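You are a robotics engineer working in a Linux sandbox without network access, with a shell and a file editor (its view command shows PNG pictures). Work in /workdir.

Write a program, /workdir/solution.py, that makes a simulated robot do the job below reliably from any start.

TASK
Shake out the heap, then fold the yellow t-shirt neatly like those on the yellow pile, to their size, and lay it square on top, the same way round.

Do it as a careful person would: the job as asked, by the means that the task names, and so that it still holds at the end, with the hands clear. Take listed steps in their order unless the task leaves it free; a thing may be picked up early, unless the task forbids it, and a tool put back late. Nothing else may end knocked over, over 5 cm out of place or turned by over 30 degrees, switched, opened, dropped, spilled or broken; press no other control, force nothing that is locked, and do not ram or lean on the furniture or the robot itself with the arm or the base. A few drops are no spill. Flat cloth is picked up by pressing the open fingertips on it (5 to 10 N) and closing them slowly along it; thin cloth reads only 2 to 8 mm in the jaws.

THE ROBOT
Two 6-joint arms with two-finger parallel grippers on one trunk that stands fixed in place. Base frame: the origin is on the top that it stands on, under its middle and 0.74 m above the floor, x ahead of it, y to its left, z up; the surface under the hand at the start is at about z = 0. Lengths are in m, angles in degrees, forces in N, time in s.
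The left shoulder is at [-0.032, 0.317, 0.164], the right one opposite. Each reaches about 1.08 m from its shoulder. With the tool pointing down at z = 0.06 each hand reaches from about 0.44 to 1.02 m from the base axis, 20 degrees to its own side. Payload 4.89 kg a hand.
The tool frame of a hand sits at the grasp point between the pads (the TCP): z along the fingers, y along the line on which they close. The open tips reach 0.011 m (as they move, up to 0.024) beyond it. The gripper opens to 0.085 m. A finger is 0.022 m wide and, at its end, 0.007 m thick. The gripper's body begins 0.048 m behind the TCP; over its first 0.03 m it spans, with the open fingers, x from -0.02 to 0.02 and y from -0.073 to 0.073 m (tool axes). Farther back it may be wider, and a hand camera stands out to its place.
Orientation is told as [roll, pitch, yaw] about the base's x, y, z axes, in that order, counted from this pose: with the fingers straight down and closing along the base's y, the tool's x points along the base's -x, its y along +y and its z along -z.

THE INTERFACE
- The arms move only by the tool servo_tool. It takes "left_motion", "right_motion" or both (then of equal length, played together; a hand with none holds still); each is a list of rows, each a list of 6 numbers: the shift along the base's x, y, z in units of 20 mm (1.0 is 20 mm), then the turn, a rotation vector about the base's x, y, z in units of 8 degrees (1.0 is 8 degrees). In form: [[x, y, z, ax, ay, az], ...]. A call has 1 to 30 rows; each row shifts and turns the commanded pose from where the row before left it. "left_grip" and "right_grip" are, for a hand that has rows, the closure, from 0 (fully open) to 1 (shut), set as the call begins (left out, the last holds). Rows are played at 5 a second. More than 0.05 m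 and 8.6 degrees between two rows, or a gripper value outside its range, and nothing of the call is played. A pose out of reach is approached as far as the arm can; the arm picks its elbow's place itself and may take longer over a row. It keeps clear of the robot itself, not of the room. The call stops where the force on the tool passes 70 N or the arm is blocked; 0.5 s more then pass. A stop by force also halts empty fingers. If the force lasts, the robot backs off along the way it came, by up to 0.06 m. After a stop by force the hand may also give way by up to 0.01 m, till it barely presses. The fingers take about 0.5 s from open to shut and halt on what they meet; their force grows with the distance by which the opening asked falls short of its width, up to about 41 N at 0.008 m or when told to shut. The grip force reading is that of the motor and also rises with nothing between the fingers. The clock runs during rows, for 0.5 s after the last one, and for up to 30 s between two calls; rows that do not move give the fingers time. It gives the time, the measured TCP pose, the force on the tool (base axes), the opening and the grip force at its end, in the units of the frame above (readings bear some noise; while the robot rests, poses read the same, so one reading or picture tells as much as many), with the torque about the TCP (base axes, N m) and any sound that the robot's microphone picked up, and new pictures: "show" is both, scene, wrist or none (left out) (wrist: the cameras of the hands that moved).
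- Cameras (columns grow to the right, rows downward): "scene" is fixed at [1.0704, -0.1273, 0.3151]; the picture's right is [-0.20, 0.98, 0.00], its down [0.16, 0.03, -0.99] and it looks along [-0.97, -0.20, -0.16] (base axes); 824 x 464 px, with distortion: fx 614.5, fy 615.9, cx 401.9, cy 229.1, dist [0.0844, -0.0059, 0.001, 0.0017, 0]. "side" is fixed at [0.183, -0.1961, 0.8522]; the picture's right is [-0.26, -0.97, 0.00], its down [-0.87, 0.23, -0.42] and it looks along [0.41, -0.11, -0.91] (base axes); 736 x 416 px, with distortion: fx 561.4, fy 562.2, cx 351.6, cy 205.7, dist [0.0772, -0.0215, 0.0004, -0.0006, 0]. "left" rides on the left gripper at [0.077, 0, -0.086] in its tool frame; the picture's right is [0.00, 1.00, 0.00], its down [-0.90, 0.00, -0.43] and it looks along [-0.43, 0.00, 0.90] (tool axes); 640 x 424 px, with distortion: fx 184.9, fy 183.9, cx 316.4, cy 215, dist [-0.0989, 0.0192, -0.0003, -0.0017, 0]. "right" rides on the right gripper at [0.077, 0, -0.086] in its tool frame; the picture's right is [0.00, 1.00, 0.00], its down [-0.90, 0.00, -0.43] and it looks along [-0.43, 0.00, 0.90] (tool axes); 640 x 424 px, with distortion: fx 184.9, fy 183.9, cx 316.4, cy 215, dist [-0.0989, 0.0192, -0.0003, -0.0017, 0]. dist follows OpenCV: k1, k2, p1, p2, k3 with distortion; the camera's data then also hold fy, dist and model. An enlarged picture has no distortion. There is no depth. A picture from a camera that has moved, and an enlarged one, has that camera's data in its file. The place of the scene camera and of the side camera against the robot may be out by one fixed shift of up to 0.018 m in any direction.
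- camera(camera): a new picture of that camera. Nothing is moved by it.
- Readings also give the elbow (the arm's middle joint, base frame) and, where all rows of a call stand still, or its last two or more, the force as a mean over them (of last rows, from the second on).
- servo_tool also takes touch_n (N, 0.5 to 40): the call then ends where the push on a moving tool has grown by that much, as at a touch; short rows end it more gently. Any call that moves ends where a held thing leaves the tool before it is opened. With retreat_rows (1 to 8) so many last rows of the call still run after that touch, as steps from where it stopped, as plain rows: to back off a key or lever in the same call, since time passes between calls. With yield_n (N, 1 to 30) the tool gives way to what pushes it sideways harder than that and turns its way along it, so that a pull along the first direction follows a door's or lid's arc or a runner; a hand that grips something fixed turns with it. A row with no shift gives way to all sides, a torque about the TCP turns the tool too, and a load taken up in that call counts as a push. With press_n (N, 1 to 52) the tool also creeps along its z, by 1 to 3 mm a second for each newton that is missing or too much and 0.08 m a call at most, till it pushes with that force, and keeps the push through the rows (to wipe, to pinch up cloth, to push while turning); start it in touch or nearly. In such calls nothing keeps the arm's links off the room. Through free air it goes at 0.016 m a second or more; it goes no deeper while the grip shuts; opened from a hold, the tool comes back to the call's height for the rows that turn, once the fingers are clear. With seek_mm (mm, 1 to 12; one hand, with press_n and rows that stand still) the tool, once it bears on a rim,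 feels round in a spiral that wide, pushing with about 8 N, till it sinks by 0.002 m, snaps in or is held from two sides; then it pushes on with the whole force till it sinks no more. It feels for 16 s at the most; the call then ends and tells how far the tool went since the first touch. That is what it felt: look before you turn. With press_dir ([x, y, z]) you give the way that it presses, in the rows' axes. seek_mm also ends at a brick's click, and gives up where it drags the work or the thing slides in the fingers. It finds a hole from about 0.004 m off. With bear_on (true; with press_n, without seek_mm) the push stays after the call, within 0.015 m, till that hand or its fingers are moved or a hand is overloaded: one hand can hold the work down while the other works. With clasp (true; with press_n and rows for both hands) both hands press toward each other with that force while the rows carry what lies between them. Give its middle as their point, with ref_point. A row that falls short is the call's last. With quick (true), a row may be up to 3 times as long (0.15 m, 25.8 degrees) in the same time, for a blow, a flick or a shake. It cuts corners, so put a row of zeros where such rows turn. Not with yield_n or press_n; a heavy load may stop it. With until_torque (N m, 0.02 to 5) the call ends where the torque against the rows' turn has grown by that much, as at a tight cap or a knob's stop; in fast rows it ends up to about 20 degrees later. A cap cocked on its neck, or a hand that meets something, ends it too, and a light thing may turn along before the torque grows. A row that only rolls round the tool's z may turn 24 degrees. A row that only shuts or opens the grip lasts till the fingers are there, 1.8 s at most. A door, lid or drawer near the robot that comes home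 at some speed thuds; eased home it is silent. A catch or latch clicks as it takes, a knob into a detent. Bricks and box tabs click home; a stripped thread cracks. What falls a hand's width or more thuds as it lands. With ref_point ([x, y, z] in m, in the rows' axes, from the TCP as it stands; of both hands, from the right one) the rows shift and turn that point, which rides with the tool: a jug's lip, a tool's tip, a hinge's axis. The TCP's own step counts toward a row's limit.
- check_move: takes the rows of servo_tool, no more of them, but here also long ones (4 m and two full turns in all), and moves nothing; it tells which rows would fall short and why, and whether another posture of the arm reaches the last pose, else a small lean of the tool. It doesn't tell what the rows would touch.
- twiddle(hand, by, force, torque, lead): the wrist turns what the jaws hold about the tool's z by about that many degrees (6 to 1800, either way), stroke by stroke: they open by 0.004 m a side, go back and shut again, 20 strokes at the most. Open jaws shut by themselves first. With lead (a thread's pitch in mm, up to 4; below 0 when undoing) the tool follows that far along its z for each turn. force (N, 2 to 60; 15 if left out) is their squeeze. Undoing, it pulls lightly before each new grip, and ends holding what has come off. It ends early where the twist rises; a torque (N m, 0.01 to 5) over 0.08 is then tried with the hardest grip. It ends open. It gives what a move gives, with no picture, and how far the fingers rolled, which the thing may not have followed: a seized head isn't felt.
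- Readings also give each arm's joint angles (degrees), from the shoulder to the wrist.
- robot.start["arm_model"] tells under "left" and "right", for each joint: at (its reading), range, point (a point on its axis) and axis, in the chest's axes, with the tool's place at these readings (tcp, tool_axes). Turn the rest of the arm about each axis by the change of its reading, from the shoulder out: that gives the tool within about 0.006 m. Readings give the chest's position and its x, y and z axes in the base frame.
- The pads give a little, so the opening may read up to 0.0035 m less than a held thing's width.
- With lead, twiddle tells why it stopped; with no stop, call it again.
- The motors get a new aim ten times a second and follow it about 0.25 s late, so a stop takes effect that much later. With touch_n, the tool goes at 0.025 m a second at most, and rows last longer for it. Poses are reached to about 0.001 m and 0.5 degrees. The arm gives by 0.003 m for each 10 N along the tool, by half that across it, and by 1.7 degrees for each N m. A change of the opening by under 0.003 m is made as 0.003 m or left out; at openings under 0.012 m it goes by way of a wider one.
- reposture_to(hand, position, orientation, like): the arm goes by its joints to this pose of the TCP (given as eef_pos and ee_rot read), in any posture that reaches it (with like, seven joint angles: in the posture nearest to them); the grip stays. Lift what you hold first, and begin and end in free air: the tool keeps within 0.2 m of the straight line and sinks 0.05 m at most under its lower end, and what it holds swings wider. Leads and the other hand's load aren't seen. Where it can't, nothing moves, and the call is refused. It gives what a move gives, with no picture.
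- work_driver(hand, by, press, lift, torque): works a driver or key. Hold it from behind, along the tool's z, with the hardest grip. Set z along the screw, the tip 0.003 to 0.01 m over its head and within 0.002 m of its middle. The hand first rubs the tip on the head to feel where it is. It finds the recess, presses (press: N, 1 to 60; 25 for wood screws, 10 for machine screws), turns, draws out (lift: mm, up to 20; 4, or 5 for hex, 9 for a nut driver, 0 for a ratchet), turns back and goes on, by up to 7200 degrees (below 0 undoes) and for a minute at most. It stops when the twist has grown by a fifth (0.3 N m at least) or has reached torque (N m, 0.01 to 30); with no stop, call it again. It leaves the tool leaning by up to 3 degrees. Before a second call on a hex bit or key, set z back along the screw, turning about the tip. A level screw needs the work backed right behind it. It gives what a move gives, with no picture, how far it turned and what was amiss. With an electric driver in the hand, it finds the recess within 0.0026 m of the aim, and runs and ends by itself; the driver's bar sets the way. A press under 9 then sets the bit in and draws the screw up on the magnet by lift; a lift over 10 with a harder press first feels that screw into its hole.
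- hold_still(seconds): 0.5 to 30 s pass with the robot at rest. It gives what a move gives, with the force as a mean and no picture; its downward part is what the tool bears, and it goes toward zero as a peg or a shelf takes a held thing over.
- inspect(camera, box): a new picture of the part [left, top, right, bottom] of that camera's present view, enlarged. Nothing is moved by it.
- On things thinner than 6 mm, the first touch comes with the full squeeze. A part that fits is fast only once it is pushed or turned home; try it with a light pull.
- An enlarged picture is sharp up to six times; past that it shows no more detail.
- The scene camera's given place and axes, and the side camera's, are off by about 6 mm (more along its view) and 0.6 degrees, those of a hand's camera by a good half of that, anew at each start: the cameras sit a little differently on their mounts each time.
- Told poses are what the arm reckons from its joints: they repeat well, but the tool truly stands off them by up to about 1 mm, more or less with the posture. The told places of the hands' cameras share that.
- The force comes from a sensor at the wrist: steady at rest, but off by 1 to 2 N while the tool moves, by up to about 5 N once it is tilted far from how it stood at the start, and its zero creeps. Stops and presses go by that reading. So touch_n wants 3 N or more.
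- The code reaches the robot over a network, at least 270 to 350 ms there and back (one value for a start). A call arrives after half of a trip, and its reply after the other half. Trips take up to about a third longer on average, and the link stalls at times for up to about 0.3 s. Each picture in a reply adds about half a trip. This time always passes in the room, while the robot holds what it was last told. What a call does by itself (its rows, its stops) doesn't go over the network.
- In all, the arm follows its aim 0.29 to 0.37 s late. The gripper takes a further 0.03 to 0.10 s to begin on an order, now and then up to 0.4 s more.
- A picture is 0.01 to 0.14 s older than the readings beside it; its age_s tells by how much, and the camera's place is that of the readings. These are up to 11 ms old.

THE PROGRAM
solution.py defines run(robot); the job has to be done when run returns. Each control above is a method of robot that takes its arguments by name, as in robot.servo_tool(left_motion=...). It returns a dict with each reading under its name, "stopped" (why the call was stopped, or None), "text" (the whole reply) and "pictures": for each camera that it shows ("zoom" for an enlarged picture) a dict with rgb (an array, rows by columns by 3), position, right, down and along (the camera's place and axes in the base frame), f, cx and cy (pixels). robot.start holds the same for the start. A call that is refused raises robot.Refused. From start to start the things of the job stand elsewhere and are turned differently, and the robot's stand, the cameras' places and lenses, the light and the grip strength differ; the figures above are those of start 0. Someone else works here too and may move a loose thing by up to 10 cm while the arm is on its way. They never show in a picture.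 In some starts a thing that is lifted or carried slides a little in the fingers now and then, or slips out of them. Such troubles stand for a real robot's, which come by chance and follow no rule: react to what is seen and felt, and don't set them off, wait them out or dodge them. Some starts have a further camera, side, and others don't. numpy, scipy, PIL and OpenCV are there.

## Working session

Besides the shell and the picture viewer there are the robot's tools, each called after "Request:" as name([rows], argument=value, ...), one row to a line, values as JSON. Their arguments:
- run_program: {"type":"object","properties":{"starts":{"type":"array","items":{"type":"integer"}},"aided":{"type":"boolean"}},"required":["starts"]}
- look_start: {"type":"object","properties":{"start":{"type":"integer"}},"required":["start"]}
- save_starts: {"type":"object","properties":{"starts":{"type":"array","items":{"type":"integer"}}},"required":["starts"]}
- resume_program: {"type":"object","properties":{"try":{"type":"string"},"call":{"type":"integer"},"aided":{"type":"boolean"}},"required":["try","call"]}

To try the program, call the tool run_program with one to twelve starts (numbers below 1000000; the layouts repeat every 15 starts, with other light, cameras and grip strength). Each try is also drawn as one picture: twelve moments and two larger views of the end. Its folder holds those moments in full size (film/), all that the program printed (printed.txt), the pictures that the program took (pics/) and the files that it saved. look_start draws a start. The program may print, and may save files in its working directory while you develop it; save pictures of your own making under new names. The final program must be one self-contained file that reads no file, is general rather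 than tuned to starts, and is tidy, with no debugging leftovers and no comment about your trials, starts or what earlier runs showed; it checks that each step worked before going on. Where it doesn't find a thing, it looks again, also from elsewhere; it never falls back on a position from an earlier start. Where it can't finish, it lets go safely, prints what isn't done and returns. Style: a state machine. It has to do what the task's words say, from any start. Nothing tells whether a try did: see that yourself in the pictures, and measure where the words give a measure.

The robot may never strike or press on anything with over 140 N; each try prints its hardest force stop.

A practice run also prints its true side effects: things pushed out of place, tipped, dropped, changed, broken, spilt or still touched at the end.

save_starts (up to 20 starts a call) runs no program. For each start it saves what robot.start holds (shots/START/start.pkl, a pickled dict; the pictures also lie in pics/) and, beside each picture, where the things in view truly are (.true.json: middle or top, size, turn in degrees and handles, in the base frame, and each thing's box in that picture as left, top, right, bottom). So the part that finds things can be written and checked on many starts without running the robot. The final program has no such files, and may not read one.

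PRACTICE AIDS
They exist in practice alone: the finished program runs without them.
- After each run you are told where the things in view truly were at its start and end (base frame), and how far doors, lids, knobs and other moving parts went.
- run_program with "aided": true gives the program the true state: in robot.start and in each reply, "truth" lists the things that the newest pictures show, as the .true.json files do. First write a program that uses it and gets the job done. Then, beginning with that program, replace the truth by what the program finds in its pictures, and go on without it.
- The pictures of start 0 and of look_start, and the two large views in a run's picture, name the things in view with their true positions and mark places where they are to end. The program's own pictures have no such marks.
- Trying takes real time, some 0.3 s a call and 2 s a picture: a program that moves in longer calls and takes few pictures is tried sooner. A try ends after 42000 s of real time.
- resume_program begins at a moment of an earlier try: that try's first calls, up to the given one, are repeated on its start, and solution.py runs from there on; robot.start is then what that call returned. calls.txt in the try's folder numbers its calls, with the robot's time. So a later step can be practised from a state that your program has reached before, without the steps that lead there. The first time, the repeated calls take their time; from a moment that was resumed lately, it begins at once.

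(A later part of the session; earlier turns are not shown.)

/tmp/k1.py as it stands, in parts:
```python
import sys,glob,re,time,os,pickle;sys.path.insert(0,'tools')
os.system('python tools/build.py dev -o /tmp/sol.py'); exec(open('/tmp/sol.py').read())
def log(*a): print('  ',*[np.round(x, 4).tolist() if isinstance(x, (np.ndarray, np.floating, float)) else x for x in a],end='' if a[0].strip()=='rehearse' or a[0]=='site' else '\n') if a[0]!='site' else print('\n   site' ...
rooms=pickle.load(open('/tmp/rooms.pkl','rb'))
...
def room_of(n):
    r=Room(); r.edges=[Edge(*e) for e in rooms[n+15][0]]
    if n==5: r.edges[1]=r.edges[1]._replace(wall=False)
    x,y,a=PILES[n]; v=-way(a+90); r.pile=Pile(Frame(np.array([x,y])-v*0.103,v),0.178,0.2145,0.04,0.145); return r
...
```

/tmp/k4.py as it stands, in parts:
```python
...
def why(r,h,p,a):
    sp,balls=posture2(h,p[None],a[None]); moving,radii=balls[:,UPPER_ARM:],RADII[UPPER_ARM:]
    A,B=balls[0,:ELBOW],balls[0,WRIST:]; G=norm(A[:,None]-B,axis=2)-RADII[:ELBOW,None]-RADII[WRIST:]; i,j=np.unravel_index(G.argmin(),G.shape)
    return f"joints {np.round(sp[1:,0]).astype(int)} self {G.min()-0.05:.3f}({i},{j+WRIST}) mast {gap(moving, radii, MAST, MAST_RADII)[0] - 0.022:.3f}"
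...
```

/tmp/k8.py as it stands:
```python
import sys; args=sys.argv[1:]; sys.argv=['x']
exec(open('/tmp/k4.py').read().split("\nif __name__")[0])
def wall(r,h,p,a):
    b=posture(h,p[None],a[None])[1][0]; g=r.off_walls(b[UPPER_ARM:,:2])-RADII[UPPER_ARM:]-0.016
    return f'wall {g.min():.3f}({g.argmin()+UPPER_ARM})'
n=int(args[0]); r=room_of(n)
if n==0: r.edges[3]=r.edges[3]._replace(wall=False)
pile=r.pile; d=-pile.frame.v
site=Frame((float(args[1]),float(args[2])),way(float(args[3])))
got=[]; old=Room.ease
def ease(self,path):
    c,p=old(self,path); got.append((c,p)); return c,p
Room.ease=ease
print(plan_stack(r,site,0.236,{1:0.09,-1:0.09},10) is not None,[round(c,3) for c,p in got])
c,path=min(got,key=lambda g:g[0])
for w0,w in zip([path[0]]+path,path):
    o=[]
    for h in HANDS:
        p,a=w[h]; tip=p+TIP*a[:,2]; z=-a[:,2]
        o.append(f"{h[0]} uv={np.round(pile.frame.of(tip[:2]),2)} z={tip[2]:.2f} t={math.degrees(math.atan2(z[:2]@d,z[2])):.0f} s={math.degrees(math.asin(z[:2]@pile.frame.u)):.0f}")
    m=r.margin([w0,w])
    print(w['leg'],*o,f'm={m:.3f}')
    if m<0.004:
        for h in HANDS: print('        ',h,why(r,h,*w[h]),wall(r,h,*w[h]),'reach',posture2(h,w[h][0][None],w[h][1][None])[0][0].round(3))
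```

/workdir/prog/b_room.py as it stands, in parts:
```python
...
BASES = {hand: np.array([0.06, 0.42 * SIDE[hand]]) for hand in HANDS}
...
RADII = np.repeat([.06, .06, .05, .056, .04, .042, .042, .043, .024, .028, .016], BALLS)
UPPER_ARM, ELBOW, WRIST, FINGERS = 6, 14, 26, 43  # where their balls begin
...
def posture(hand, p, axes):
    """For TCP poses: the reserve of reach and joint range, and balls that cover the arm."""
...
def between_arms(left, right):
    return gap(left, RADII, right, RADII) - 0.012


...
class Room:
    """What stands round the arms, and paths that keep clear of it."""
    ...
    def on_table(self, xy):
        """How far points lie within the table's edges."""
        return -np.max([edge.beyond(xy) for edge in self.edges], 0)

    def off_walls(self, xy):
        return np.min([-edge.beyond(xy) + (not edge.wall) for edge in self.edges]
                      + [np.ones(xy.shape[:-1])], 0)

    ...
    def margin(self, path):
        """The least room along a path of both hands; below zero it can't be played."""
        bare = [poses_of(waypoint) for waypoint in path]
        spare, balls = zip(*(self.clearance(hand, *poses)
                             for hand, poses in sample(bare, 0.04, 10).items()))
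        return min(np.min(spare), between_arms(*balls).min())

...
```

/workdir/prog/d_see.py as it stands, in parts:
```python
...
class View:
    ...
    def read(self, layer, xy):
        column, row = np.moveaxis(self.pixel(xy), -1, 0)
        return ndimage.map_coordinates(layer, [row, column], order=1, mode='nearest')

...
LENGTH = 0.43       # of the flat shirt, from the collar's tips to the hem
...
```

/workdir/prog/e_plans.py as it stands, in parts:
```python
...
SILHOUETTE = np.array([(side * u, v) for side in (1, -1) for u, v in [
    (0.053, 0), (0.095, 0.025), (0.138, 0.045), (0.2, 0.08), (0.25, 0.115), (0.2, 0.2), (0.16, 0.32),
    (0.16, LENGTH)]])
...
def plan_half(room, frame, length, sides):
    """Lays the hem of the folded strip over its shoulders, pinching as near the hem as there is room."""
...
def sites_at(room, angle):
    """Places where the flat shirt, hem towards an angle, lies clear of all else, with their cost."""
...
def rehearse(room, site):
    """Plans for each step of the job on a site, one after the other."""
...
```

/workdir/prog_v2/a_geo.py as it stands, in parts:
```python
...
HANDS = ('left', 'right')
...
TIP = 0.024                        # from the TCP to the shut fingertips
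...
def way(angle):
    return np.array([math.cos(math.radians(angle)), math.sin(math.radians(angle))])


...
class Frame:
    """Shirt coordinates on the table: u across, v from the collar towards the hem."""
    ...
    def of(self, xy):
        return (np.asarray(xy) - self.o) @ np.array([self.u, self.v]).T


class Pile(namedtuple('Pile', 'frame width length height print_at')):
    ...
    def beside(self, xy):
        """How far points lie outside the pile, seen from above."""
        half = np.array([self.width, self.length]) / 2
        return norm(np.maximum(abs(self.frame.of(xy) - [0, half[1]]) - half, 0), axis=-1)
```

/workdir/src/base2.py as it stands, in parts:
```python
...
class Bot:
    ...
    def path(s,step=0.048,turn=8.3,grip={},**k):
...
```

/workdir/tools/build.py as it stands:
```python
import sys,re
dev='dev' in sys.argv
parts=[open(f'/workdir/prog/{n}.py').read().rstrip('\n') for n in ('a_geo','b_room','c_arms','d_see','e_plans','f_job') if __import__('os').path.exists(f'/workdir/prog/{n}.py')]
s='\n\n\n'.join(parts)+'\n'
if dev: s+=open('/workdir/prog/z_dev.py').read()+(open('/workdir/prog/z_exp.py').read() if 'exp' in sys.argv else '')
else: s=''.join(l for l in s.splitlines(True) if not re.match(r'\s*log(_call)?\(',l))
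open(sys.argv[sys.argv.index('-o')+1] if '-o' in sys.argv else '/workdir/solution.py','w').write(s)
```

```bash
cd /workdir; cat >> /tmp/k1.py <<'E'
E
sed -i 's/    if n==5: r.edges\[1\]=r.edges\[1\]._replace(wall=False)/    if n==5: r.edges[1]=r.edges[1]._replace(wall=False)\n    if n==0: r.edges[3]=r.edges[3]._replace(wall=False)\n    else: r.edges[0]=r.edges[0]._replace(distance=0.648 if n==7 else 0.742)/' /tmp/k1.py
python tools/build.py dev -o /tmp/sol.py; sed -i "s#os.system('python tools/build.py dev -o /tmp/sol.py'); ##" /tmp/k1.py
(OMP_NUM_THREADS=1 timeout 560 python /tmp/k1.py 9 11 1 2 13 6 > /tmp/o1.txt 2>&1 &  OMP_NUM_THREADS=1 timeout 560 python /tmp/k1.py 7 0 > /tmp/o2.txt 2>&1; wait); cat /tmp/o1.txt /tmp/o2.txt | sed 's/rehearse//g; s/  */ /g'
```

```text
layout 9
 site 0.0126 [0.235 0.021] -3 0.0262 0.0001 0.0001 0.003 0.0001 0.0212
 site 0.0143 [0.225 0.091] -3 0.0061 0.0001 0.0001 0.0019 0.0001 0.0212
 -> [0.225 0.091] -3 10.1s

layout 11
 site 0.0147 [0.226 0.048] 6 0.0104 0.0003 0.0003 0.0022 0.0003 0.0265
 -> [0.226 0.048] 6 5.2s

layout 1
 site 0.0156 [0.235 0.006] 1 0.0257 0.0 0.0 0.0018 0.0 0.0243
 site 0.0162 [0.429 0.231] -79 0.014 0.0036 None
 -> [0.235 0.006] 1 8.1s

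layout 2
 site 0.0106 [0.226 0.045] 4 0.0099 0.0002 0.0002 0.002 0.0002 0.0602
 site 0.0107 [0.226 0.032] -6 0.0104 0.0003 0.0003 0.0022 0.0003 0.0601
 site 0.0131 [0.216 0.102] -6 0.0044 0.0003 0.0003 0.0012 0.0003 0.0599
 -> [0.216 0.102] -6 26.2s

layout 13
 site 0.0184 [0.226 0.055] 4 0.0099 0.0002 0.0002 0.002 0.0002 0.0166
 -> [0.226 0.055] 4 5.0s

layout 6
 site 0.0147 [0.236 0.015] 4 0.0264 0.0002 0.0002 0.003 0.0002 0.043
 site 0.0169 [0.211 0.068] 14 0.004 0.0007 0.0007 0.0043 0.0007 0.043
 -> [0.211 0.068] 14 11.9s

layout 7
 site 0.0222 [0.135 0.081] -3 0.011 0.0001 0.0001 0.0025 0.0001 0.0864
 site 0.0232 [0.135 0.161] -3 0.0114 0.0001 0.0126 0.0028 0.001 None
 site 0.0239 [0.145 0.011] -3 0.1458
 site 0.024 [0.127 0.094] 7 0.006 0.0008 0.0053 0.0055 0.0003 0.1265
 site 0.0255 [0.121 0.238] -13 0.0058 0.0012 0.0131 0.0037 0.0024 None
 -> [0.135 0.081] -3 35.4s

layout 0
 site 0.0257 [ 0.6 -0.106] -138 None
 site 0.0267 [ 0.602 -0.116] -148 None
 site 0.0273 [ 0.599 -0.129] -158 None
 site 0.0285 [ 0.582 -0.091] -128 None
 site 0.0306 [ 0.63 -0.185] -168 None
 site 0.0317 [ 0.541 -0.07 ] -118 None
 site 0.0329 [ 0.552 -0.166] -148 None
 site 0.0335 [ 0.58 -0.135] -168 0.1024 0.0036 0.0126 0.0037 0.0163 0.0263
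 -> [ 0.58 -0.135] -168 24.6s
```

```bash
cd /workdir; cat > /tmp/k9.py <<'E'
import sys; args=sys.argv[1:]; sys.argv=['x']
exec(open('/tmp/k1.py').read().split("if __name__")[0])
r=room_of(0); f=lambda p:'  -  ' if not p else f'{p.cost:.3f}'
for a in map(int,args):
  for cost,site in sites_at(r,a):
    t=time.time(); o=[]
    for p in rehearse(r,site):
        o.append(f(p))
        if not p: break
    print(a,site.o.round(3),f'{cost:.3f}','half side side spread hem stack:',*o,f'{time.time()-t:.0f}s',flush=True)
E
(OMP_NUM_THREADS=1 timeout 560 python /tmp/k9.py -30 -45 -60 -75 -90 -105 > /tmp/o1.txt 2>&1 &  OMP_NUM_THREADS=1 timeout 560 python /tmp/k9.py -120 -160 -175 170 155 140 > /tmp/o2.txt 2>&1; wait); cat /tmp/o1.txt /tmp/o2.txt;  python /tmp/k8.py 9 0.225 0.091 -3
```

```text
-30 [ 0.214 -0.142] 0.027 half side side spread hem stack: 0.016 0.031 0.002 0.015 0.006   -   3s
-45 [ 0.218 -0.068] 0.031 half side side spread hem stack: 0.008 0.032 0.003   -   2s
-45 [ 0.268 -0.118] 0.031 half side side spread hem stack:   -   2s
-60 [ 0.272 -0.074] 0.029 half side side spread hem stack:   -   2s
-60 [ 0.202 -0.054] 0.036 half side side spread hem stack: 0.029 0.024 0.004   -   3s
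-75 [ 0.324 -0.042] 0.029 half side side spread hem stack:   -   2s
-75 [ 0.254 -0.062] 0.038 half side side spread hem stack:   -   2s
-90 [ 0.39  -0.025] 0.028 half side side spread hem stack:   -   2s
-90 [ 0.34  -0.075] 0.035 half side side spread hem stack:   -   2s
-105 [ 0.486 -0.022] 0.029 half side side spread hem stack:   -   2s
-105 [ 0.436 -0.072] 0.036 half side side spread hem stack:   -   2s
-120 [ 0.558 -0.074] 0.026 half side side spread hem stack:   -   2s
-120 [ 0.308 -0.124] 0.051 half side side spread hem stack:   -   1s
-160 [ 0.602 -0.136] 0.023 half side side spread hem stack:   -   2s
-160 [ 0.602 -0.206] 0.030 half side side spread hem stack:   -   2s
-160 [ 0.532 -0.196] 0.032 half side side spread hem stack:   -   2s
-175 [ 0.634 -0.241] 0.027 half side side spread hem stack:   -   2s
-175 [ 0.574 -0.171] 0.031 half side side spread hem stack: 0.101 0.002 0.049   -   2s
-175 [ 0.584 -0.291] 0.034 half side side spread hem stack:   -   1s
170 [ 0.642 -0.337] 0.031 half side side spread hem stack: 0.087 0.002 0.047 0.003 0.020 0.029 9s
170 [ 0.602 -0.397] 0.044 half side side spread hem stack:   -   1s
170 [ 0.542 -0.457] 0.047 half side side spread hem stack:   -   1s
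155 [ 0.595 -0.361] 0.032 half side side spread hem stack: 0.085 0.002 0.031 0.015   -   2s
155 [ 0.615 -0.431] 0.044 half side side spread hem stack: 0.086 0.003 0.031 0.003   -   2s
140 [ 0.565 -0.398] 0.028 half side side spread hem stack: 0.025 0.003 0.031   -   1s
140 [ 0.585 -0.468] 0.034 half side side spread hem stack: 0.033 0.003 0.031   -   1s
140 [ 0.515 -0.448] 0.037 half side side spread hem stack: 0.081 0.003 0.052   -   1s
True [np.float64(0.016), np.float64(0.012), np.float64(0.009), np.float64(0.011), np.float64(0.017)]
pinch l uv=[ 0.36 -0.03] z=0.00 t=-10 s=-0 r uv=[ 0.24 -0.03] z=0.00 t=-10 s=-0 m=0.011
raise l uv=[ 0.36 -0.04] z=0.04 t=0 s=0 r uv=[ 0.24 -0.04] z=0.04 t=-0 s=0 m=0.011
raise l uv=[ 0.36 -0.09] z=0.07 t=0 s=0 r uv=[ 0.24 -0.09] z=0.07 t=0 s=0 m=0.012
raise l uv=[ 0.36 -0.14] z=0.09 t=0 s=0 r uv=[ 0.24 -0.14] z=0.09 t=0 s=0 m=0.013
carry l uv=[ 0.36 -0.16] z=0.15 t=0 s=0 r uv=[ 0.24 -0.16] z=0.15 t=0 s=0 m=0.014
carry l uv=[ 0.36 -0.18] z=0.20 t=0 s=0 r uv=[ 0.24 -0.18] z=0.20 t=0 s=0 m=0.014
carry l uv=[ 0.36 -0.18] z=0.24 t=0 s=0 r uv=[ 0.24 -0.18] z=0.24 t=0 s=0 m=0.015
carry l uv=[ 0.36 -0.18] z=0.28 t=0 s=0 r uv=[ 0.24 -0.18] z=0.28 t=0 s=0 m=0.015
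carry l uv=[ 0.32 -0.13] z=0.27 t=2 s=0 r uv=[ 0.2  -0.13] z=0.27 t=2 s=0 m=0.014
carry l uv=[ 0.29 -0.08] z=0.27 t=4 s=-0 r uv=[ 0.17 -0.08] z=0.27 t=4 s=0 m=0.013
carry l uv=[ 0.25 -0.02] z=0.27 t=6 s=0 r uv=[ 0.13 -0.02] z=0.27 t=6 s=0 m=0.012
carry l uv=[0.21 0.03] z=0.27 t=8 s=-0 r uv=[0.09 0.03] z=0.27 t=8 s=0 m=0.011
carry l uv=[0.18 0.08] z=0.26 t=9 s=0 r uv=[0.06 0.08] z=0.26 t=9 s=0 m=0.010
carry l uv=[0.14 0.13] z=0.26 t=11 s=15 r uv=[0.02 0.13] z=0.26 t=11 s=0 m=0.010
carry l uv=[0.11 0.18] z=0.26 t=13 s=15 r uv=[-0.01  0.18] z=0.26 t=13 s=0 m=0.050
carry l uv=[0.07 0.23] z=0.26 t=15 s=15 r uv=[-0.05  0.23] z=0.26 t=15 s=0 m=0.012
lay l uv=[0.07 0.23] z=0.20 t=15 s=15 r uv=[-0.05  0.23] z=0.20 t=15 s=15 m=0.006
lay l uv=[0.08 0.2 ] z=0.17 t=15 s=15 r uv=[-0.04  0.2 ] z=0.17 t=15 s=15 m=0.006
lay l uv=[0.09 0.17] z=0.15 t=15 s=15 r uv=[-0.03  0.17] z=0.15 t=15 s=15 m=0.008
lay l uv=[0.08 0.13] z=0.12 t=22 s=15 r uv=[-0.04  0.13] z=0.12 t=23 s=15 m=0.008
lay l uv=[0.08 0.09] z=0.10 t=30 s=15 r uv=[-0.04  0.09] z=0.10 t=30 s=15 m=0.011
lay l uv=[0.07 0.04] z=0.07 t=45 s=-0 r uv=[-0.05  0.04] z=0.07 t=45 s=-0 m=0.012
leave l uv=[ 0.07 -0.02] z=0.07 t=45 s=-0 r uv=[-0.05 -0.02] z=0.07 t=45 s=-0 m=0.017
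leave l uv=[ 0.07 -0.02] z=0.12 t=45 s=-0 r uv=[-0.05 -0.02] z=0.12 t=45 s=-0 m=0.018
smooth l uv=[0.07 0.02] z=0.12 t=38 s=-0 r uv=[-0.05  0.02] z=0.12 t=38 s=-0 m=0.017
smooth l uv=[0.07 0.06] z=0.12 t=30 s=0 r uv=[-0.05  0.06] z=0.12 t=30 s=-0 m=0.012
smooth l uv=[0.07 0.06] z=0.06 t=30 s=0 r uv=[-0.05  0.06] z=0.06 t=30 s=-0 m=0.009
smooth l uv=[0.07 0.03] z=0.06 t=30 s=0 r uv=[-0.05  0.03] z=0.06 t=30 s=-0 m=0.009
smooth l uv=[0.07 0.03] z=0.12 t=30 s=0 r uv=[-0.05  0.03] z=0.12 t=30 s=-0 m=0.016
```

```bash
cd /workdir; cat > /tmp/k10.py <<'E'
import sys; args=sys.argv[1:]; sys.argv=['x']
exec(open('/tmp/k1.py').read().split("if __name__")[0])
r=room_of(0); f=lambda p:'  -  ' if not p else f'{p.cost:.3f}'
for a in map(int,args):
    middles = np.mgrid[0.1:0.8:0.02, -0.6:0.6:0.02].reshape(2, -1).T
    origins = middles - way(a) * LENGTH / 2
    xy = origins[:, None] + Frame((0, 0), way(a))(*SILHOUETTE.T)
    T=r.on_table(xy).min(1); P=r.pile.beside(xy).min(1)
    hem=origins[:,None]+Frame((0,0),way(a))(np.array([0.068,-0.068]),0.43)
    B=norm(hem-BASES['right'],axis=2).min(1)
    ok=np.nonzero((T>0.0)&(P>0.025)&(B>0.16))[0]; ok=ok[np.argsort(-np.minimum(B[ok]-0.16,0.08)-T[ok])][:7]
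    for i in ok:
        site=Frame(origins[i],way(a))
        print(a,site.o.round(3),f'table {T[i]:.3f} pile {P[i]:.3f} base {B[i]:.3f} hem',hem[i].mean(0).round(3),f(plan_half(r,site,0.44,{1:0.09,-1:0.09})),flush=True)
E
(OMP_NUM_THREADS=1 timeout 560 python /tmp/k10.py -70 -100 -120 -140 -150 > /tmp/o1.txt 2>&1 &  OMP_NUM_THREADS=1 timeout 560 python /tmp/k10.py -160 -170 180 170 160 > /tmp/o2.txt 2>&1; wait); cat /tmp/o1.txt /tmp/o2.txt
```

```text
-70 [ 0.186 -0.098] table 0.129 pile 0.077 base 0.235 hem [ 0.334 -0.502]   -  
-70 [ 0.186 -0.078] table 0.137 pile 0.062 base 0.226 hem [ 0.334 -0.482]   -  
-70 [ 0.206 -0.078] table 0.123 pile 0.063 base 0.245 hem [ 0.354 -0.482]   -  
-70 [ 0.166 -0.078] table 0.148 pile 0.049 base 0.208 hem [ 0.314 -0.482]   -  
-70 [ 0.186 -0.118] table 0.115 pile 0.092 base 0.244 hem [ 0.334 -0.522]   -  
-70 [ 0.206 -0.098] table 0.115 pile 0.082 base 0.253 hem [ 0.354 -0.502]   -  
-70 [ 0.166 -0.098] table 0.133 pile 0.064 base 0.217 hem [ 0.314 -0.502]   -  
-100 [ 0.437 -0.048] table 0.067 pile 0.080 base 0.239 hem [ 0.363 -0.472]   -  
-100 [ 0.417 -0.048] table 0.081 pile 0.067 base 0.219 hem [ 0.343 -0.472]   -  
-100 [ 0.397 -0.048] table 0.095 pile 0.059 base 0.200 hem [ 0.323 -0.472]   -  
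-100 [ 0.437 -0.068] table 0.053 pile 0.095 base 0.243 hem [ 0.363 -0.492]   -  
-100 [ 0.457 -0.048] table 0.053 pile 0.085 base 0.259 hem [ 0.383 -0.472]   -  
-100 [ 0.417 -0.068] table 0.067 pile 0.085 base 0.224 hem [ 0.343 -0.492]   -  
-100 [ 0.437 -0.028] table 0.054 pile 0.063 base 0.237 hem [ 0.363 -0.452]   -  
-120 [ 0.567 -0.094] table 0.044 pile 0.107 base 0.234 hem [ 0.352 -0.466]   -  
-120 [ 0.548 -0.094] table 0.058 pile 0.093 base 0.214 hem [ 0.333 -0.466]   -  
-120 [ 0.587 -0.094] table 0.030 pile 0.120 base 0.254 hem [ 0.372 -0.466] 0.047
-120 [ 0.567 -0.114] table 0.033 pile 0.122 base 0.236 hem [ 0.352 -0.486]   -  
-120 [ 0.528 -0.094] table 0.072 pile 0.080 base 0.194 hem [ 0.313 -0.466]   -  
-120 [0.247 0.246] table 0.026 pile 0.030 base 0.262 hem [ 0.033 -0.126]   -  
-120 [0.227 0.266] table 0.025 pile 0.029 base 0.280 hem [ 0.013 -0.106]   -  
-140 [0.325 0.198] table 0.014 pile 0.034 base 0.290 hem [-0.005 -0.078]   -  
-140 [0.305 0.218] table 0.014 pile 0.026 base 0.312 hem [-0.025 -0.058]   -  
-140 [0.385 0.158] table 0.000 pile 0.025 base 0.253 hem [ 0.055 -0.118]   -  
-140 [0.365 0.178] table 0.000 pile 0.032 base 0.270 hem [ 0.035 -0.098]   -  
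-140 [ 0.645 -0.102] table 0.004 pile 0.113 base 0.231 hem [ 0.315 -0.378] 0.020
-140 [ 0.625 -0.102] table 0.018 pile 0.099 base 0.213 hem [ 0.295 -0.378]   -  
-140 [ 0.645 -0.122] table 0.005 pile 0.128 base 0.224 hem [ 0.315 -0.398] 0.071
-150 [0.366 0.148] table 0.012 pile 0.037 base 0.295 hem [-0.006 -0.067]   -  
-150 [0.346 0.168] table 0.012 pile 0.036 base 0.318 hem [-0.026 -0.047]   -  
-150 [0.326 0.188] table 0.011 pile 0.027 base 0.341 hem [-0.046 -0.027]   -  
-150 [ 0.666 -0.132] table 0.001 pile 0.138 base 0.239 hem [ 0.294 -0.348] 0.019
-150 [ 0.646 -0.132] table 0.015 pile 0.123 base 0.223 hem [ 0.274 -0.348]   -  
-150 [ 0.566 -0.132] table 0.071 pile 0.068 base 0.165 hem [ 0.194 -0.348]   -  
-150 [ 0.626 -0.132] table 0.029 pile 0.109 base 0.207 hem [ 0.254 -0.348]   -  
-160 [0.382 0.094] table 0.031 pile 0.029 base 0.308 hem [-0.022 -0.054]   -  
-160 [0.362 0.114] table 0.030 pile 0.034 base 0.332 hem [-0.042 -0.034]   -  
-160 [0.342 0.134] table 0.030 pile 0.035 base 0.357 hem [-0.062 -0.014]   -  
-160 [0.382 0.114] table 0.016 pile 0.043 base 0.328 hem [-0.022 -0.034]   -  
-160 [0.362 0.134] table 0.016 pile 0.050 base 0.352 hem [-0.042 -0.014]   -  
-160 [0.342 0.154] table 0.016 pile 0.030 base 0.376 hem [-0.062  0.006]   -  
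-160 [ 0.682 -0.166] table 0.006 pile 0.138 base 0.245 hem [ 0.278 -0.314] 0.019
-170 [0.372 0.057] table 0.035 pile 0.026 base 0.350 hem [-0.052 -0.017]   -  
-170 [0.372 0.077] table 0.021 pile 0.038 base 0.369 hem [-0.052  0.003]   -  
-170 [0.352 0.097] table 0.020 pile 0.036 base 0.394 hem [-0.072  0.023]   -  
-170 [0.332 0.117] table 0.020 pile 0.035 base 0.420 hem [-0.092  0.043]   -  
-170 [0.392 0.077] table 0.007 pile 0.033 base 0.365 hem [-0.032  0.003]   -  
-170 [0.372 0.097] table 0.006 pile 0.051 base 0.389 hem [-0.052  0.023]   -  
-170 [0.352 0.117] table 0.006 pile 0.050 base 0.413 hem [-0.072  0.043]   -  
180 [ 0.355 -0.26 ] table 0.064 pile 0.028 base 0.163 hem [-0.075 -0.26 ]   -  
180 [ 0.695 -0.28 ] table 0.003 pile 0.126 base 0.217 hem [ 0.265 -0.28 ] 0.084
180 [ 0.675 -0.28 ] table 0.017 pile 0.113 base 0.199 hem [ 0.245 -0.28 ] 0.085
180 [ 0.655 -0.28 ] table 0.031 pile 0.101 base 0.180 hem [ 0.225 -0.28 ]   -  
180 [ 0.555 -0.2  ] table 0.044 pile 0.037 base 0.165 hem [ 0.125 -0.2  ] 0.087
180 [ 0.675 -0.26 ] table 0.003 pile 0.098 base 0.207 hem [ 0.245 -0.26 ] 0.084
180 [ 0.635 -0.28 ] table 0.045 pile 0.091 base 0.162 hem [ 0.205 -0.28 ]   -  
170 [ 0.412 -0.237] table 0.128 pile 0.027 base 0.208 hem [-0.012 -0.163]   -  
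170 [ 0.412 -0.257] table 0.142 pile 0.041 base 0.190 hem [-0.012 -0.183]   -  
170 [ 0.392 -0.257] table 0.132 pile 0.032 base 0.199 hem [-0.032 -0.183]   -  
170 [ 0.432 -0.257] table 0.128 pile 0.026 base 0.182 hem [ 0.008 -0.183]   -  
170 [ 0.432 -0.277] table 0.142 pile 0.039 base 0.163 hem [ 0.008 -0.203]   -  
170 [ 0.412 -0.277] table 0.131 pile 0.054 base 0.172 hem [-0.012 -0.203]   -  
170 [ 0.392 -0.277] table 0.117 pile 0.047 base 0.183 hem [-0.032 -0.203]   -  
160 [ 0.362 -0.274] table 0.150 pile 0.027 base 0.262 hem [-0.042 -0.126]   -  
160 [ 0.382 -0.294] table 0.150 pile 0.025 base 0.235 hem [-0.022 -0.146]   -  
160 [ 0.362 -0.294] table 0.136 pile 0.040 base 0.244 hem [-0.042 -0.146]   -  
160 [ 0.342 -0.294] table 0.122 pile 0.036 base 0.255 hem [-0.062 -0.146]   -  
160 [ 0.382 -0.314] table 0.136 pile 0.038 base 0.217 hem [-0.022 -0.166]   -  
160 [ 0.362 -0.314] table 0.122 pile 0.053 base 0.227 hem [-0.042 -0.166]   -  
160 [ 0.342 -0.314] table 0.108 pile 0.051 base 0.239 hem [-0.062 -0.166]   -  
```

```bash
cd /workdir; cat > /tmp/k10.py <<'E'
import sys; args=sys.argv[1:]; sys.argv=['x']
exec(open('/tmp/k1.py').read().split("if __name__")[0])
r=room_of(0); f=lambda p:'  -  ' if not p else f'{p.cost:.3f}'
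for a in map(int,args):
  for x,y in itertools.product((0.16,0.2,0.24),(-0.24,-0.21,-0.18)):
    site=Frame(np.array([x,y])-way(a)*LENGTH,way(a)); xy=site(*SILHOUETTE.T)
    T=r.on_table(xy).min(); P=r.pile.beside(xy).min()
    if T<-0.01 or P<0.015: continue
    o=[]
    for p in rehearse(r,site):
        o.append(f(p))
        if not p or p.cost>0.08 and len(o)==1: break
    print(a,(x,y),site.o.round(3),f'table {T:.3f} pile {P:.3f}',*o,flush=True)
E
(OMP_NUM_THREADS=1 timeout 560 python /tmp/k10.py 150 160 190 > /tmp/o1.txt 2>&1 &  OMP_NUM_THREADS=1 timeout 560 python /tmp/k10.py 170 180 140 > /tmp/o2.txt 2>&1; wait); cat /tmp/o1.txt /tmp/o2.txt
```

```text
150 (0.16, -0.24) [ 0.532 -0.455] table 0.076 pile 0.095   -  
150 (0.16, -0.21) [ 0.532 -0.425] table 0.097 pile 0.073 0.088
150 (0.16, -0.18) [ 0.532 -0.395] table 0.083 pile 0.051 0.081
150 (0.2, -0.24) [ 0.572 -0.455] table 0.048 pile 0.122 0.101
150 (0.2, -0.21) [ 0.572 -0.425] table 0.069 pile 0.100 0.086
150 (0.2, -0.18) [ 0.572 -0.395] table 0.055 pile 0.078 0.085
150 (0.24, -0.24) [ 0.612 -0.455] table 0.019 pile 0.149 0.085
150 (0.24, -0.21) [ 0.612 -0.425] table 0.040 pile 0.127 0.085
150 (0.24, -0.18) [ 0.612 -0.395] table 0.027 pile 0.104 0.033 0.002 0.031 0.015   -  
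160 (0.16, -0.24) [ 0.564 -0.387] table 0.089 pile 0.070   -  
160 (0.16, -0.21) [ 0.564 -0.357] table 0.068 pile 0.048 0.086
160 (0.16, -0.18) [ 0.564 -0.327] table 0.046 pile 0.025 0.086
160 (0.2, -0.24) [ 0.604 -0.387] table 0.061 pile 0.097 0.086
160 (0.2, -0.21) [ 0.604 -0.357] table 0.039 pile 0.074 0.085
160 (0.2, -0.18) [ 0.604 -0.327] table 0.018 pile 0.052 0.085
160 (0.24, -0.24) [ 0.644 -0.387] table 0.033 pile 0.123 0.085
160 (0.24, -0.21) [ 0.644 -0.357] table 0.011 pile 0.101 0.085
160 (0.24, -0.18) [ 0.644 -0.327] table -0.010 pile 0.079 0.031 0.001 0.015 0.003 0.044 0.036
190 (0.16, -0.24) [ 0.583 -0.165] table 0.045 pile 0.061   -  
190 (0.16, -0.21) [ 0.583 -0.135] table 0.024 pile 0.040 0.100
190 (0.16, -0.18) [ 0.583 -0.105] table 0.003 pile 0.020 0.101
190 (0.2, -0.24) [ 0.623 -0.165] table 0.017 pile 0.047 0.086
190 (0.2, -0.21) [ 0.623 -0.135] table -0.004 pile 0.017 0.086
170 (0.16, -0.24) [ 0.583 -0.315] table 0.063 pile 0.050   -  
170 (0.16, -0.21) [ 0.583 -0.285] table 0.041 pile 0.024 0.087
170 (0.2, -0.24) [ 0.623 -0.315] table 0.035 pile 0.073 0.085
170 (0.2, -0.21) [ 0.623 -0.285] table 0.013 pile 0.051 0.085
170 (0.2, -0.18) [ 0.623 -0.255] table -0.008 pile 0.029 0.086
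170 (0.24, -0.24) [ 0.663 -0.315] table 0.007 pile 0.100 0.084
180 (0.16, -0.24) [ 0.59 -0.24] table 0.048 pile 0.046   -  
180 (0.16, -0.21) [ 0.59 -0.21] table 0.027 pile 0.019 0.102
180 (0.2, -0.24) [ 0.63 -0.24] table 0.020 pile 0.053 0.085
180 (0.2, -0.21) [ 0.63 -0.21] table -0.001 pile 0.031 0.086
180 (0.24, -0.24) [ 0.67 -0.24] table -0.008 pile 0.080 0.084
140 (0.16, -0.24) [ 0.489 -0.516] table 0.073 pile 0.123   -  
140 (0.16, -0.21) [ 0.489 -0.486] table 0.094 pile 0.100   -  
140 (0.16, -0.18) [ 0.489 -0.456] table 0.115 pile 0.078 0.082
140 (0.2, -0.24) [ 0.529 -0.516] table 0.044 pile 0.149   -  
140 (0.2, -0.21) [ 0.529 -0.486] table 0.065 pile 0.127 0.087
140 (0.2, -0.18) [ 0.529 -0.456] table 0.086 pile 0.105 0.081
140 (0.24, -0.24) [ 0.569 -0.516] table 0.016 pile 0.176 0.086
140 (0.24, -0.21) [ 0.569 -0.486] table 0.037 pile 0.154 0.085
140 (0.24, -0.18) [ 0.569 -0.456] table 0.058 pile 0.132 0.080
```

```bash
cd /workdir; cat > /tmp/k11.py <<'E'
import sys; args=sys.argv[1:]; sys.argv=['x']
exec(open('/tmp/k4.py').read().split("\nif __name__")[0])
def wall(r,h,p,a):
    b=posture(h,p[None],a[None])[1][0]; g=r.off_walls(b[UPPER_ARM:,:2])-RADII[UPPER_ARM:]-0.016
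    return f'wall {g.min():.3f}({g.argmin()+UPPER_ARM})'
def show(r,path):
  for w0,w in zip([path[0]]+path,path):
    m=r.margin([w0,w]); print(w['leg'],*[f"{h[0]} {np.round(w[h][0]+TIP*w[h][1][:,2],2)} z={np.round(-w[h][1][:2,2],2)}" for h in HANDS],f'm={m:.3f}')
    if m<0.004:
        for h in HANDS: print('        ',h,why(r,h,*w[h]),wall(r,h,*w[h]),'reach',posture2(h,w[h][0][None],w[h][1][None])[0][0].round(3))
        print('         between',between_arms(*[posture(h,w[h][0][None],w[h][1][None])[1] for h in HANDS]).round(3))
if __name__=='__main__':
  r=room_of(int(args[0])); x,y,a=map(float,args[1:4])
  site=Frame(np.array([x,y])-way(a)*LENGTH,way(a))
  got=[]; old=Room.ease
  def ease(self,path):
    c,p=old(self,path); got.append((c,p)); return c,p
  Room.ease=ease
  print(plan_half(r,site,0.44,{1:0.09,-1:0.09}) is not None,[(round(c,3),round(float(site.of(p[0]['left'][0][:2])[1]),3),round(r.margin(p),3)) for c,p in got])
  show(r,got[0][1])
E
python /tmp/k11.py 0 0.24 -0.22 170; python /tmp/k11.py 0 0.2 -0.22 180
```

```text
True [(np.float64(0.167), 0.422, np.float64(-0.078)), (np.float64(0.075), 0.422, np.float64(0.014)), (np.float64(0.167), 0.422, np.float64(-0.078))]
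pinch l [ 0.26 -0.15  0.01] z=[-0. -0.] r [ 0.24 -0.29  0.01] z=[-0. -0.] m=-0.078
         left joints [102  56 187  65  27 463] self 0.231(11,30) mast 0.136 wall 0.370(6) reach [0.3]
         right joints [159  -2 185  65  84  75] self -0.036(2,26) mast 0.170 wall -0.078(14) reach [0.674]
         between [-0.022]
fold l [ 0.28 -0.16  0.04] z=[0.04 0.25] r [ 0.25 -0.29  0.04] z=[ 0.49 -0.09] m=-0.078
         left joints [108  48 200  54  32 413] self 0.215(11,30) mast 0.163 wall 0.384(6) reach [0.347]
         right joints [155  19 157  63  79 195] self 0.057(5,42) mast 0.179 wall 0.036(14) reach [0.53]
         between [0.034]
fold l [ 0.29 -0.16  0.08] z=[0.04 0.25] r [ 0.27 -0.29  0.08] z=[ 0.49 -0.09] m=0.027
fold l [ 0.34 -0.17  0.1 ] z=[0.09 0.25] r [ 0.31 -0.3   0.1 ] z=[ 0.53 -0.09] m=0.027
fold l [ 0.38 -0.18  0.13] z=[0.13 0.24] r [ 0.36 -0.31  0.13] z=[ 0.34 -0.06] m=0.020
fold l [ 0.42 -0.18  0.16] z=[0.17 0.23] r [ 0.4  -0.32  0.16] z=[ 0.13 -0.02] m=0.012
fold l [ 0.46 -0.19  0.13] z=[0.24 0.22] r [ 0.44 -0.32  0.13] z=[ 0.2  -0.04] m=0.012
fold l [ 0.5  -0.2   0.11] z=[0.3  0.21] r [ 0.48 -0.33  0.11] z=[ 0.27 -0.05] m=0.012
fold l [ 0.54 -0.2   0.08] z=[0.37 0.2 ] r [ 0.52 -0.34  0.08] z=[ 0.34 -0.06] m=0.012
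fold l [ 0.56 -0.21  0.05] z=[0.41 0.19] r [ 0.54 -0.34  0.05] z=[ 0.38 -0.07] m=0.012
fold l [ 0.58 -0.21  0.02] z=[0.45 0.18] r [ 0.56 -0.35  0.02] z=[ 0.42 -0.07] m=0.012
True [(np.float64(0.165), 0.422, np.float64(-0.042)), (np.float64(0.076), 0.422, np.float64(0.009)), (np.float64(0.167), 0.422, np.float64(-0.122))]
pinch l [ 0.21 -0.15  0.01] z=[0.   0.26] r [ 0.21 -0.29  0.01] z=[0.  0.5] m=-0.042
         left joints [101  41 211  57 135 379] self 0.194(10,30) mast 0.098 wall 0.368(6) reach [0.388]
         right joints [125   9 181  41  36 159] self 0.039(7,30) mast 0.161 wall 0.034(14) reach [0.6]
         between [-0.042]
fold l [ 0.22 -0.15  0.04] z=[0.   0.26] r [ 0.22 -0.29  0.04] z=[ 0.5 -0. ] m=-0.042
         left joints [103  43 205  57 133 384] self 0.200(10,30) mast 0.122 wall 0.372(6) reach [0.376]
         right joints [160  17 156  65  75 180] self 0.042(4,40) mast 0.176 wall 0.019(14) reach [0.543]
         between [0.02]
fold l [ 0.24 -0.15  0.08] z=[0.   0.26] r [ 0.24 -0.29  0.08] z=[ 0.5 -0. ] m=0.011
fold l [ 0.28 -0.15  0.1 ] z=[0.04 0.26] r [ 0.28 -0.29  0.1 ] z=[ 0.54 -0.  ] m=0.011
fold l [ 0.33 -0.15  0.13] z=[0.08 0.26] r [ 0.33 -0.29  0.13] z=[ 0.34 -0.  ] m=0.011
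fold l [ 0.37 -0.15  0.16] z=[0.13 0.26] r [ 0.37 -0.29  0.16] z=[ 0.38 -0.  ] m=0.011
fold l [ 0.41 -0.15  0.13] z=[0.2  0.26] r [ 0.41 -0.29  0.13] z=[ 0.45 -0.  ] m=0.011
fold l [ 0.46 -0.15  0.11] z=[0.26 0.26] r [ 0.46 -0.29  0.11] z=[ 0.51 -0.  ] m=0.011
fold l [ 0.5  -0.15  0.08] z=[0.33 0.26] r [ 0.5  -0.29  0.08] z=[ 0.57 -0.  ] m=0.011
fold l [ 0.52 -0.15  0.05] z=[0.37 0.26] r [ 0.52 -0.29  0.05] z=[ 0.61 -0.  ] m=0.011
fold l [ 0.54 -0.15  0.02] z=[0.41 0.26] r [ 0.54 -0.29  0.02] z=[ 0.64 -0.  ] m=0.011
```

```bash
cd /workdir; python /tmp/k8.py 7 0.135 0.081 -3; python /tmp/k8.py 2 0.216 0.102 -6;  python /tmp/k8.py 0 0.58 -0.135 -168
```

```text
True [np.float64(0.045), np.float64(0.083), np.float64(0.048), np.float64(0.083), np.float64(0.053), np.float64(0.066), np.float64(0.157), np.float64(0.042), np.float64(0.079), np.float64(0.197)]
pinch l uv=[0.35 0.01] z=0.00 t=-10 s=-2 r uv=[ 0.22 -0.01] z=0.00 t=-10 s=-2 m=0.007
raise l uv=[0.35 0.  ] z=0.04 t=0 s=0 r uv=[ 0.22 -0.02] z=0.04 t=-0 s=0 m=0.007
raise l uv=[ 0.36 -0.04] z=0.07 t=0 s=0 r uv=[ 0.23 -0.07] z=0.07 t=0 s=0 m=0.030
raise l uv=[ 0.37 -0.09] z=0.09 t=0 s=0 r uv=[ 0.23 -0.12] z=0.09 t=0 s=0 m=0.031
carry l uv=[ 0.38 -0.11] z=0.15 t=0 s=0 r uv=[ 0.24 -0.14] z=0.15 t=0 s=0 m=0.032
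carry l uv=[ 0.38 -0.13] z=0.20 t=0 s=0 r uv=[ 0.24 -0.16] z=0.20 t=0 s=0 m=0.033
carry l uv=[ 0.38 -0.13] z=0.24 t=0 s=0 r uv=[ 0.24 -0.16] z=0.24 t=0 s=0 m=0.033
carry l uv=[ 0.38 -0.13] z=0.28 t=0 s=0 r uv=[ 0.24 -0.16] z=0.28 t=0 s=0 m=0.033
carry l uv=[ 0.33 -0.08] z=0.27 t=2 s=0 r uv=[ 0.2 -0.1] z=0.27 t=2 s=0 m=0.031
carry l uv=[ 0.29 -0.03] z=0.27 t=4 s=0 r uv=[ 0.15 -0.05] z=0.27 t=4 s=0 m=0.030
carry l uv=[0.25 0.02] z=0.27 t=6 s=0 r uv=[0.11 0.01] z=0.27 t=6 s=0 m=0.028
carry l uv=[0.2  0.07] z=0.27 t=9 s=0 r uv=[0.06 0.06] z=0.27 t=9 s=0 m=0.027
carry l uv=[0.16 0.12] z=0.26 t=27 s=-14 r uv=[0.02 0.12] z=0.26 t=11 s=-15 m=0.027
carry l uv=[0.11 0.18] z=0.26 t=46 s=-28 r uv=[-0.03  0.17] z=0.26 t=13 s=-15 m=0.011
carry l uv=[0.07 0.23] z=0.26 t=32 s=-30 r uv=[-0.07  0.23] z=0.26 t=15 s=-30 m=0.005
lay l uv=[0.07 0.23] z=0.20 t=15 s=-30 r uv=[-0.07  0.23] z=0.20 t=15 s=-30 m=0.005
lay l uv=[0.07 0.2 ] z=0.17 t=-2 s=-30 r uv=[-0.07  0.2 ] z=0.17 t=-2 s=-30 m=0.005
lay l uv=[0.07 0.17] z=0.15 t=-18 s=-28 r uv=[-0.07  0.17] z=0.15 t=-18 s=-28 m=0.003
         left joints [ 65  75 137  45 158 502] self 0.240(13,30) mast 0.003 wall 0.521(14) reach [0.203]
         right joints [ 36  10 172  33 117  88] self 0.035(4,39) mast 0.173 wall 0.131(17) reach [0.589]
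lay l uv=[0.07 0.13] z=0.12 t=18 s=15 r uv=[-0.07  0.13] z=0.12 t=2 s=15 m=-0.024
         left joints [ 91  40 183  42 133 328] self 0.187(10,30) mast 0.015 wall 0.389(26) reach [0.398]
         right joints [ 89  18 143  65 156 108] self 0.006(4,39) mast 0.099 wall 0.191(14) reach [0.534]
lay l uv=[0.07 0.09] z=0.10 t=3 s=30 r uv=[-0.07  0.09] z=0.10 t=3 s=30 m=0.006
lay l uv=[0.07 0.04] z=0.07 t=3 s=30 r uv=[-0.07  0.04] z=0.07 t=3 s=30 m=0.006
leave l uv=[ 0.07 -0.  ] z=0.07 t=3 s=30 r uv=[-0.07 -0.  ] z=0.07 t=3 s=30 m=0.006
leave l uv=[ 0.07 -0.  ] z=0.12 t=3 s=30 r uv=[-0.07 -0.  ] z=0.12 t=3 s=30 m=0.015
smooth l uv=[0.07 0.06] z=0.12 t=3 s=30 r uv=[-0.07  0.06] z=0.12 t=3 s=30 m=0.015
smooth l uv=[0.07 0.06] z=0.06 t=3 s=30 r uv=[-0.07  0.06] z=0.06 t=-13 s=28 m=0.011
smooth l uv=[0.07 0.03] z=0.06 t=3 s=30 r uv=[-0.07  0.03] z=0.06 t=-13 s=28 m=0.007
smooth l uv=[0.07 0.03] z=0.12 t=3 s=30 r uv=[-0.07  0.03] z=0.12 t=-13 s=28 m=0.007
True [np.float64(0.161), np.float64(0.201), np.float64(0.403), np.float64(0.051), np.float64(0.095), np.float64(0.407), np.float64(0.03), np.float64(0.024), np.float64(0.161), np.float64(0.202), np.float64(0.402)]
pinch l uv=[ 0.42 -0.01] z=0.00 t=-10 s=-0 r uv=[ 0.3  -0.01] z=0.00 t=-10 s=-0 m=0.009
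raise l uv=[ 0.42 -0.02] z=0.04 t=0 s=0 r uv=[ 0.3  -0.02] z=0.04 t=0 s=-0 m=0.009
raise l uv=[ 0.42 -0.07] z=0.07 t=0 s=0 r uv=[ 0.3  -0.07] z=0.07 t=0 s=-0 m=0.010
raise l uv=[ 0.42 -0.12] z=0.09 t=0 s=-0 r uv=[ 0.3  -0.12] z=0.09 t=0 s=-0 m=0.011
carry l uv=[ 0.42 -0.14] z=0.15 t=0 s=-0 r uv=[ 0.3  -0.14] z=0.15 t=0 s=-0 m=0.012
carry l uv=[ 0.42 -0.16] z=0.20 t=0 s=-0 r uv=[ 0.3  -0.16] z=0.20 t=0 s=-0 m=0.012
carry l uv=[ 0.42 -0.16] z=0.24 t=0 s=-0 r uv=[ 0.3  -0.16] z=0.24 t=0 s=-0 m=0.013
carry l uv=[ 0.42 -0.16] z=0.28 t=0 s=-0 r uv=[ 0.3  -0.16] z=0.28 t=0 s=-0 m=0.013
carry l uv=[ 0.37 -0.11] z=0.27 t=2 s=-0 r uv=[ 0.26 -0.11] z=0.27 t=2 s=0 m=0.012
carry l uv=[ 0.33 -0.06] z=0.27 t=4 s=-0 r uv=[ 0.21 -0.06] z=0.27 t=4 s=0 m=0.010
carry l uv=[ 0.29 -0.01] z=0.27 t=6 s=-0 r uv=[ 0.17 -0.01] z=0.27 t=-9 s=-0 m=0.010
carry l uv=[0.25 0.04] z=0.27 t=8 s=-0 r uv=[0.13 0.04] z=0.27 t=-8 s=-0 m=0.023
carry l uv=[0.21 0.08] z=0.26 t=9 s=-0 r uv=[0.09 0.08] z=0.26 t=-6 s=-0 m=0.023
carry l uv=[0.16 0.13] z=0.26 t=11 s=-0 r uv=[0.05 0.13] z=0.26 t=-4 s=-0 m=0.023
carry l uv=[0.12 0.18] z=0.26 t=13 s=-0 r uv=[0.   0.18] z=0.26 t=-2 s=-0 m=0.023
carry l uv=[0.08 0.23] z=0.26 t=15 s=-0 r uv=[-0.04  0.23] z=0.26 t=-0 s=-0 m=0.023
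lay l uv=[0.08 0.23] z=0.20 t=-0 s=15 r uv=[-0.04  0.23] z=0.20 t=-0 s=15 m=0.003
         left joints [ 80  49 183  61 152 353] self 0.216(11,30) mast 0.004 wall 0.545(26) reach [0.339]
         right joints [ 89  27 129  61 150  90] self 0.018(4,44) mast 0.122 wall 0.218(14) reach [0.476]
lay l uv=[0.1 0.2] z=0.17 t=-2 s=30 r uv=[-0.02  0.2 ] z=0.17 t=-0 s=15 m=0.003
         left joints [ 86  33 209  56 149 275] self 0.163(9,30) mast 0.008 wall 0.526(26) reach [0.439]
         right joints [ 96  24 134  60 144  96] self 0.017(4,44) mast 0.125 wall 0.236(14) reach [0.496]
lay l uv=[0.11 0.17] z=0.15 t=-2 s=30 r uv=[-0.01  0.17] z=0.15 t=-0 s=15 m=0.008
lay l uv=[0.1  0.13] z=0.12 t=4 s=44 r uv=[-0.02  0.13] z=0.12 t=6 s=30 m=0.025
lay l uv=[0.09 0.09] z=0.10 t=11 s=44 r uv=[-0.03  0.09] z=0.10 t=13 s=30 m=0.028
lay l uv=[0.07 0.04] z=0.07 t=45 s=15 r uv=[-0.05  0.04] z=0.07 t=45 s=15 m=0.012
leave l uv=[ 0.07 -0.02] z=0.07 t=45 s=15 r uv=[-0.05 -0.02] z=0.07 t=45 s=15 m=0.012
leave l uv=[ 0.07 -0.02] z=0.12 t=45 s=15 r uv=[-0.05 -0.02] z=0.12 t=45 s=15 m=0.012
smooth l uv=[0.07 0.02] z=0.12 t=38 s=15 r uv=[-0.05  0.02] z=0.12 t=37 s=15 m=0.011
smooth l uv=[0.07 0.06] z=0.12 t=30 s=30 r uv=[-0.05  0.06] z=0.12 t=47 s=30 m=0.011
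smooth l uv=[0.07 0.06] z=0.06 t=30 s=30 r uv=[-0.05  0.06] z=0.06 t=47 s=30 m=0.011
smooth l uv=[0.07 0.03] z=0.06 t=30 s=30 r uv=[-0.05  0.03] z=0.06 t=47 s=30 m=0.011
smooth l uv=[0.07 0.03] z=0.12 t=30 s=30 r uv=[-0.05  0.03] z=0.12 t=47 s=30 m=0.011
True [np.float64(0.12), np.float64(0.136), np.float64(0.14), np.float64(0.12), np.float64(0.136), np.float64(0.139), np.float64(0.222), np.float64(0.259), np.float64(0.256), np.float64(0.221), np.float64(0.266), np.float64(0.262), np.float64(0.006)]
pinch l uv=[0.35 0.23] z=0.00 t=-9 s=5 r uv=[0.47 0.16] z=0.00 t=-9 s=5 m=0.038
raise l uv=[0.35 0.22] z=0.04 t=0 s=-0 r uv=[0.47 0.15] z=0.04 t=0 s=-0 m=0.037
raise l uv=[0.32 0.18] z=0.07 t=0 s=-0 r uv=[0.44 0.11] z=0.07 t=0 s=-0 m=0.037
raise l uv=[0.3  0.13] z=0.09 t=0 s=-0 r uv=[0.42 0.06] z=0.09 t=-0 s=-0 m=0.036
carry l uv=[0.29 0.12] z=0.15 t=0 s=-0 r uv=[0.41 0.05] z=0.15 t=-0 s=-0 m=0.019
carry l uv=[0.28 0.1 ] z=0.20 t=0 s=-0 r uv=[0.4  0.03] z=0.20 t=-13 s=7 m=0.019
carry l uv=[0.28 0.1 ] z=0.24 t=0 s=-0 r uv=[0.4  0.03] z=0.24 t=-13 s=7 m=0.033
carry l uv=[0.28 0.1 ] z=0.28 t=0 s=-0 r uv=[0.4  0.03] z=0.28 t=-13 s=7 m=0.032
carry l uv=[0.22 0.12] z=0.27 t=2 s=-1 r uv=[0.34 0.06] z=0.27 t=-11 s=6 m=0.032
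carry l uv=[0.16 0.14] z=0.27 t=5 s=-1 r uv=[0.29 0.1 ] z=0.27 t=-9 s=4 m=0.033
carry l uv=[0.1  0.16] z=0.27 t=7 s=-1 r uv=[0.23 0.13] z=0.27 t=7 s=-1 m=0.018
carry l uv=[0.05 0.18] z=0.26 t=10 s=-1 r uv=[0.18 0.16] z=0.26 t=10 s=-1 m=0.018
carry l uv=[-0.01  0.21] z=0.26 t=13 s=-1 r uv=[0.12 0.19] z=0.26 t=13 s=-1 m=0.029
carry l uv=[-0.07  0.23] z=0.26 t=15 s=-0 r uv=[0.07 0.23] z=0.26 t=15 s=-0 m=0.030
lay l uv=[-0.07  0.23] z=0.20 t=15 s=-0 r uv=[0.07 0.23] z=0.20 t=15 s=-0 m=0.033
lay l uv=[-0.07  0.2 ] z=0.17 t=15 s=-0 r uv=[0.07 0.2 ] z=0.17 t=15 s=-0 m=0.033
lay l uv=[-0.07  0.17] z=0.15 t=15 s=-0 r uv=[0.07 0.17] z=0.15 t=15 s=-0 m=0.032
lay l uv=[-0.07  0.13] z=0.12 t=18 s=-0 r uv=[0.07 0.13] z=0.12 t=18 s=-0 m=0.032
lay l uv=[-0.07  0.09] z=0.10 t=20 s=0 r uv=[0.07 0.09] z=0.10 t=20 s=0 m=0.032
lay l uv=[-0.07  0.04] z=0.07 t=20 s=0 r uv=[0.07 0.04] z=0.07 t=20 s=0 m=0.007
leave l uv=[-0.07 -0.  ] z=0.07 t=-11 s=-14 r uv=[ 0.07 -0.  ] z=0.07 t=20 s=0 m=0.007
leave l uv=[-0.07 -0.  ] z=0.12 t=5 s=-15 r uv=[ 0.07 -0.  ] z=0.12 t=5 s=-15 m=0.004
         left joints [ 85  17 188  54 142 161] self 0.083(8,30) mast 0.011 wall 0.186(17) reach [0.545]
         right joints [ 93  36 175  50 103 292] self 0.172(9,30) mast 0.066 wall 0.019(17) reach [0.423]
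smooth l uv=[-0.07  0.06] z=0.12 t=5 s=-15 r uv=[0.07 0.06] z=0.12 t=5 s=-15 m=0.011
smooth l uv=[-0.07  0.06] z=0.06 t=5 s=-15 r uv=[0.07 0.06] z=0.06 t=5 s=-15 m=0.017
smooth l uv=[-0.07  0.03] z=0.06 t=5 s=-15 r uv=[0.07 0.03] z=0.06 t=5 s=-15 m=0.017
smooth l uv=[-0.07  0.03] z=0.12 t=5 s=-15 r uv=[0.07 0.03] z=0.12 t=5 s=-15 m=0.018
```

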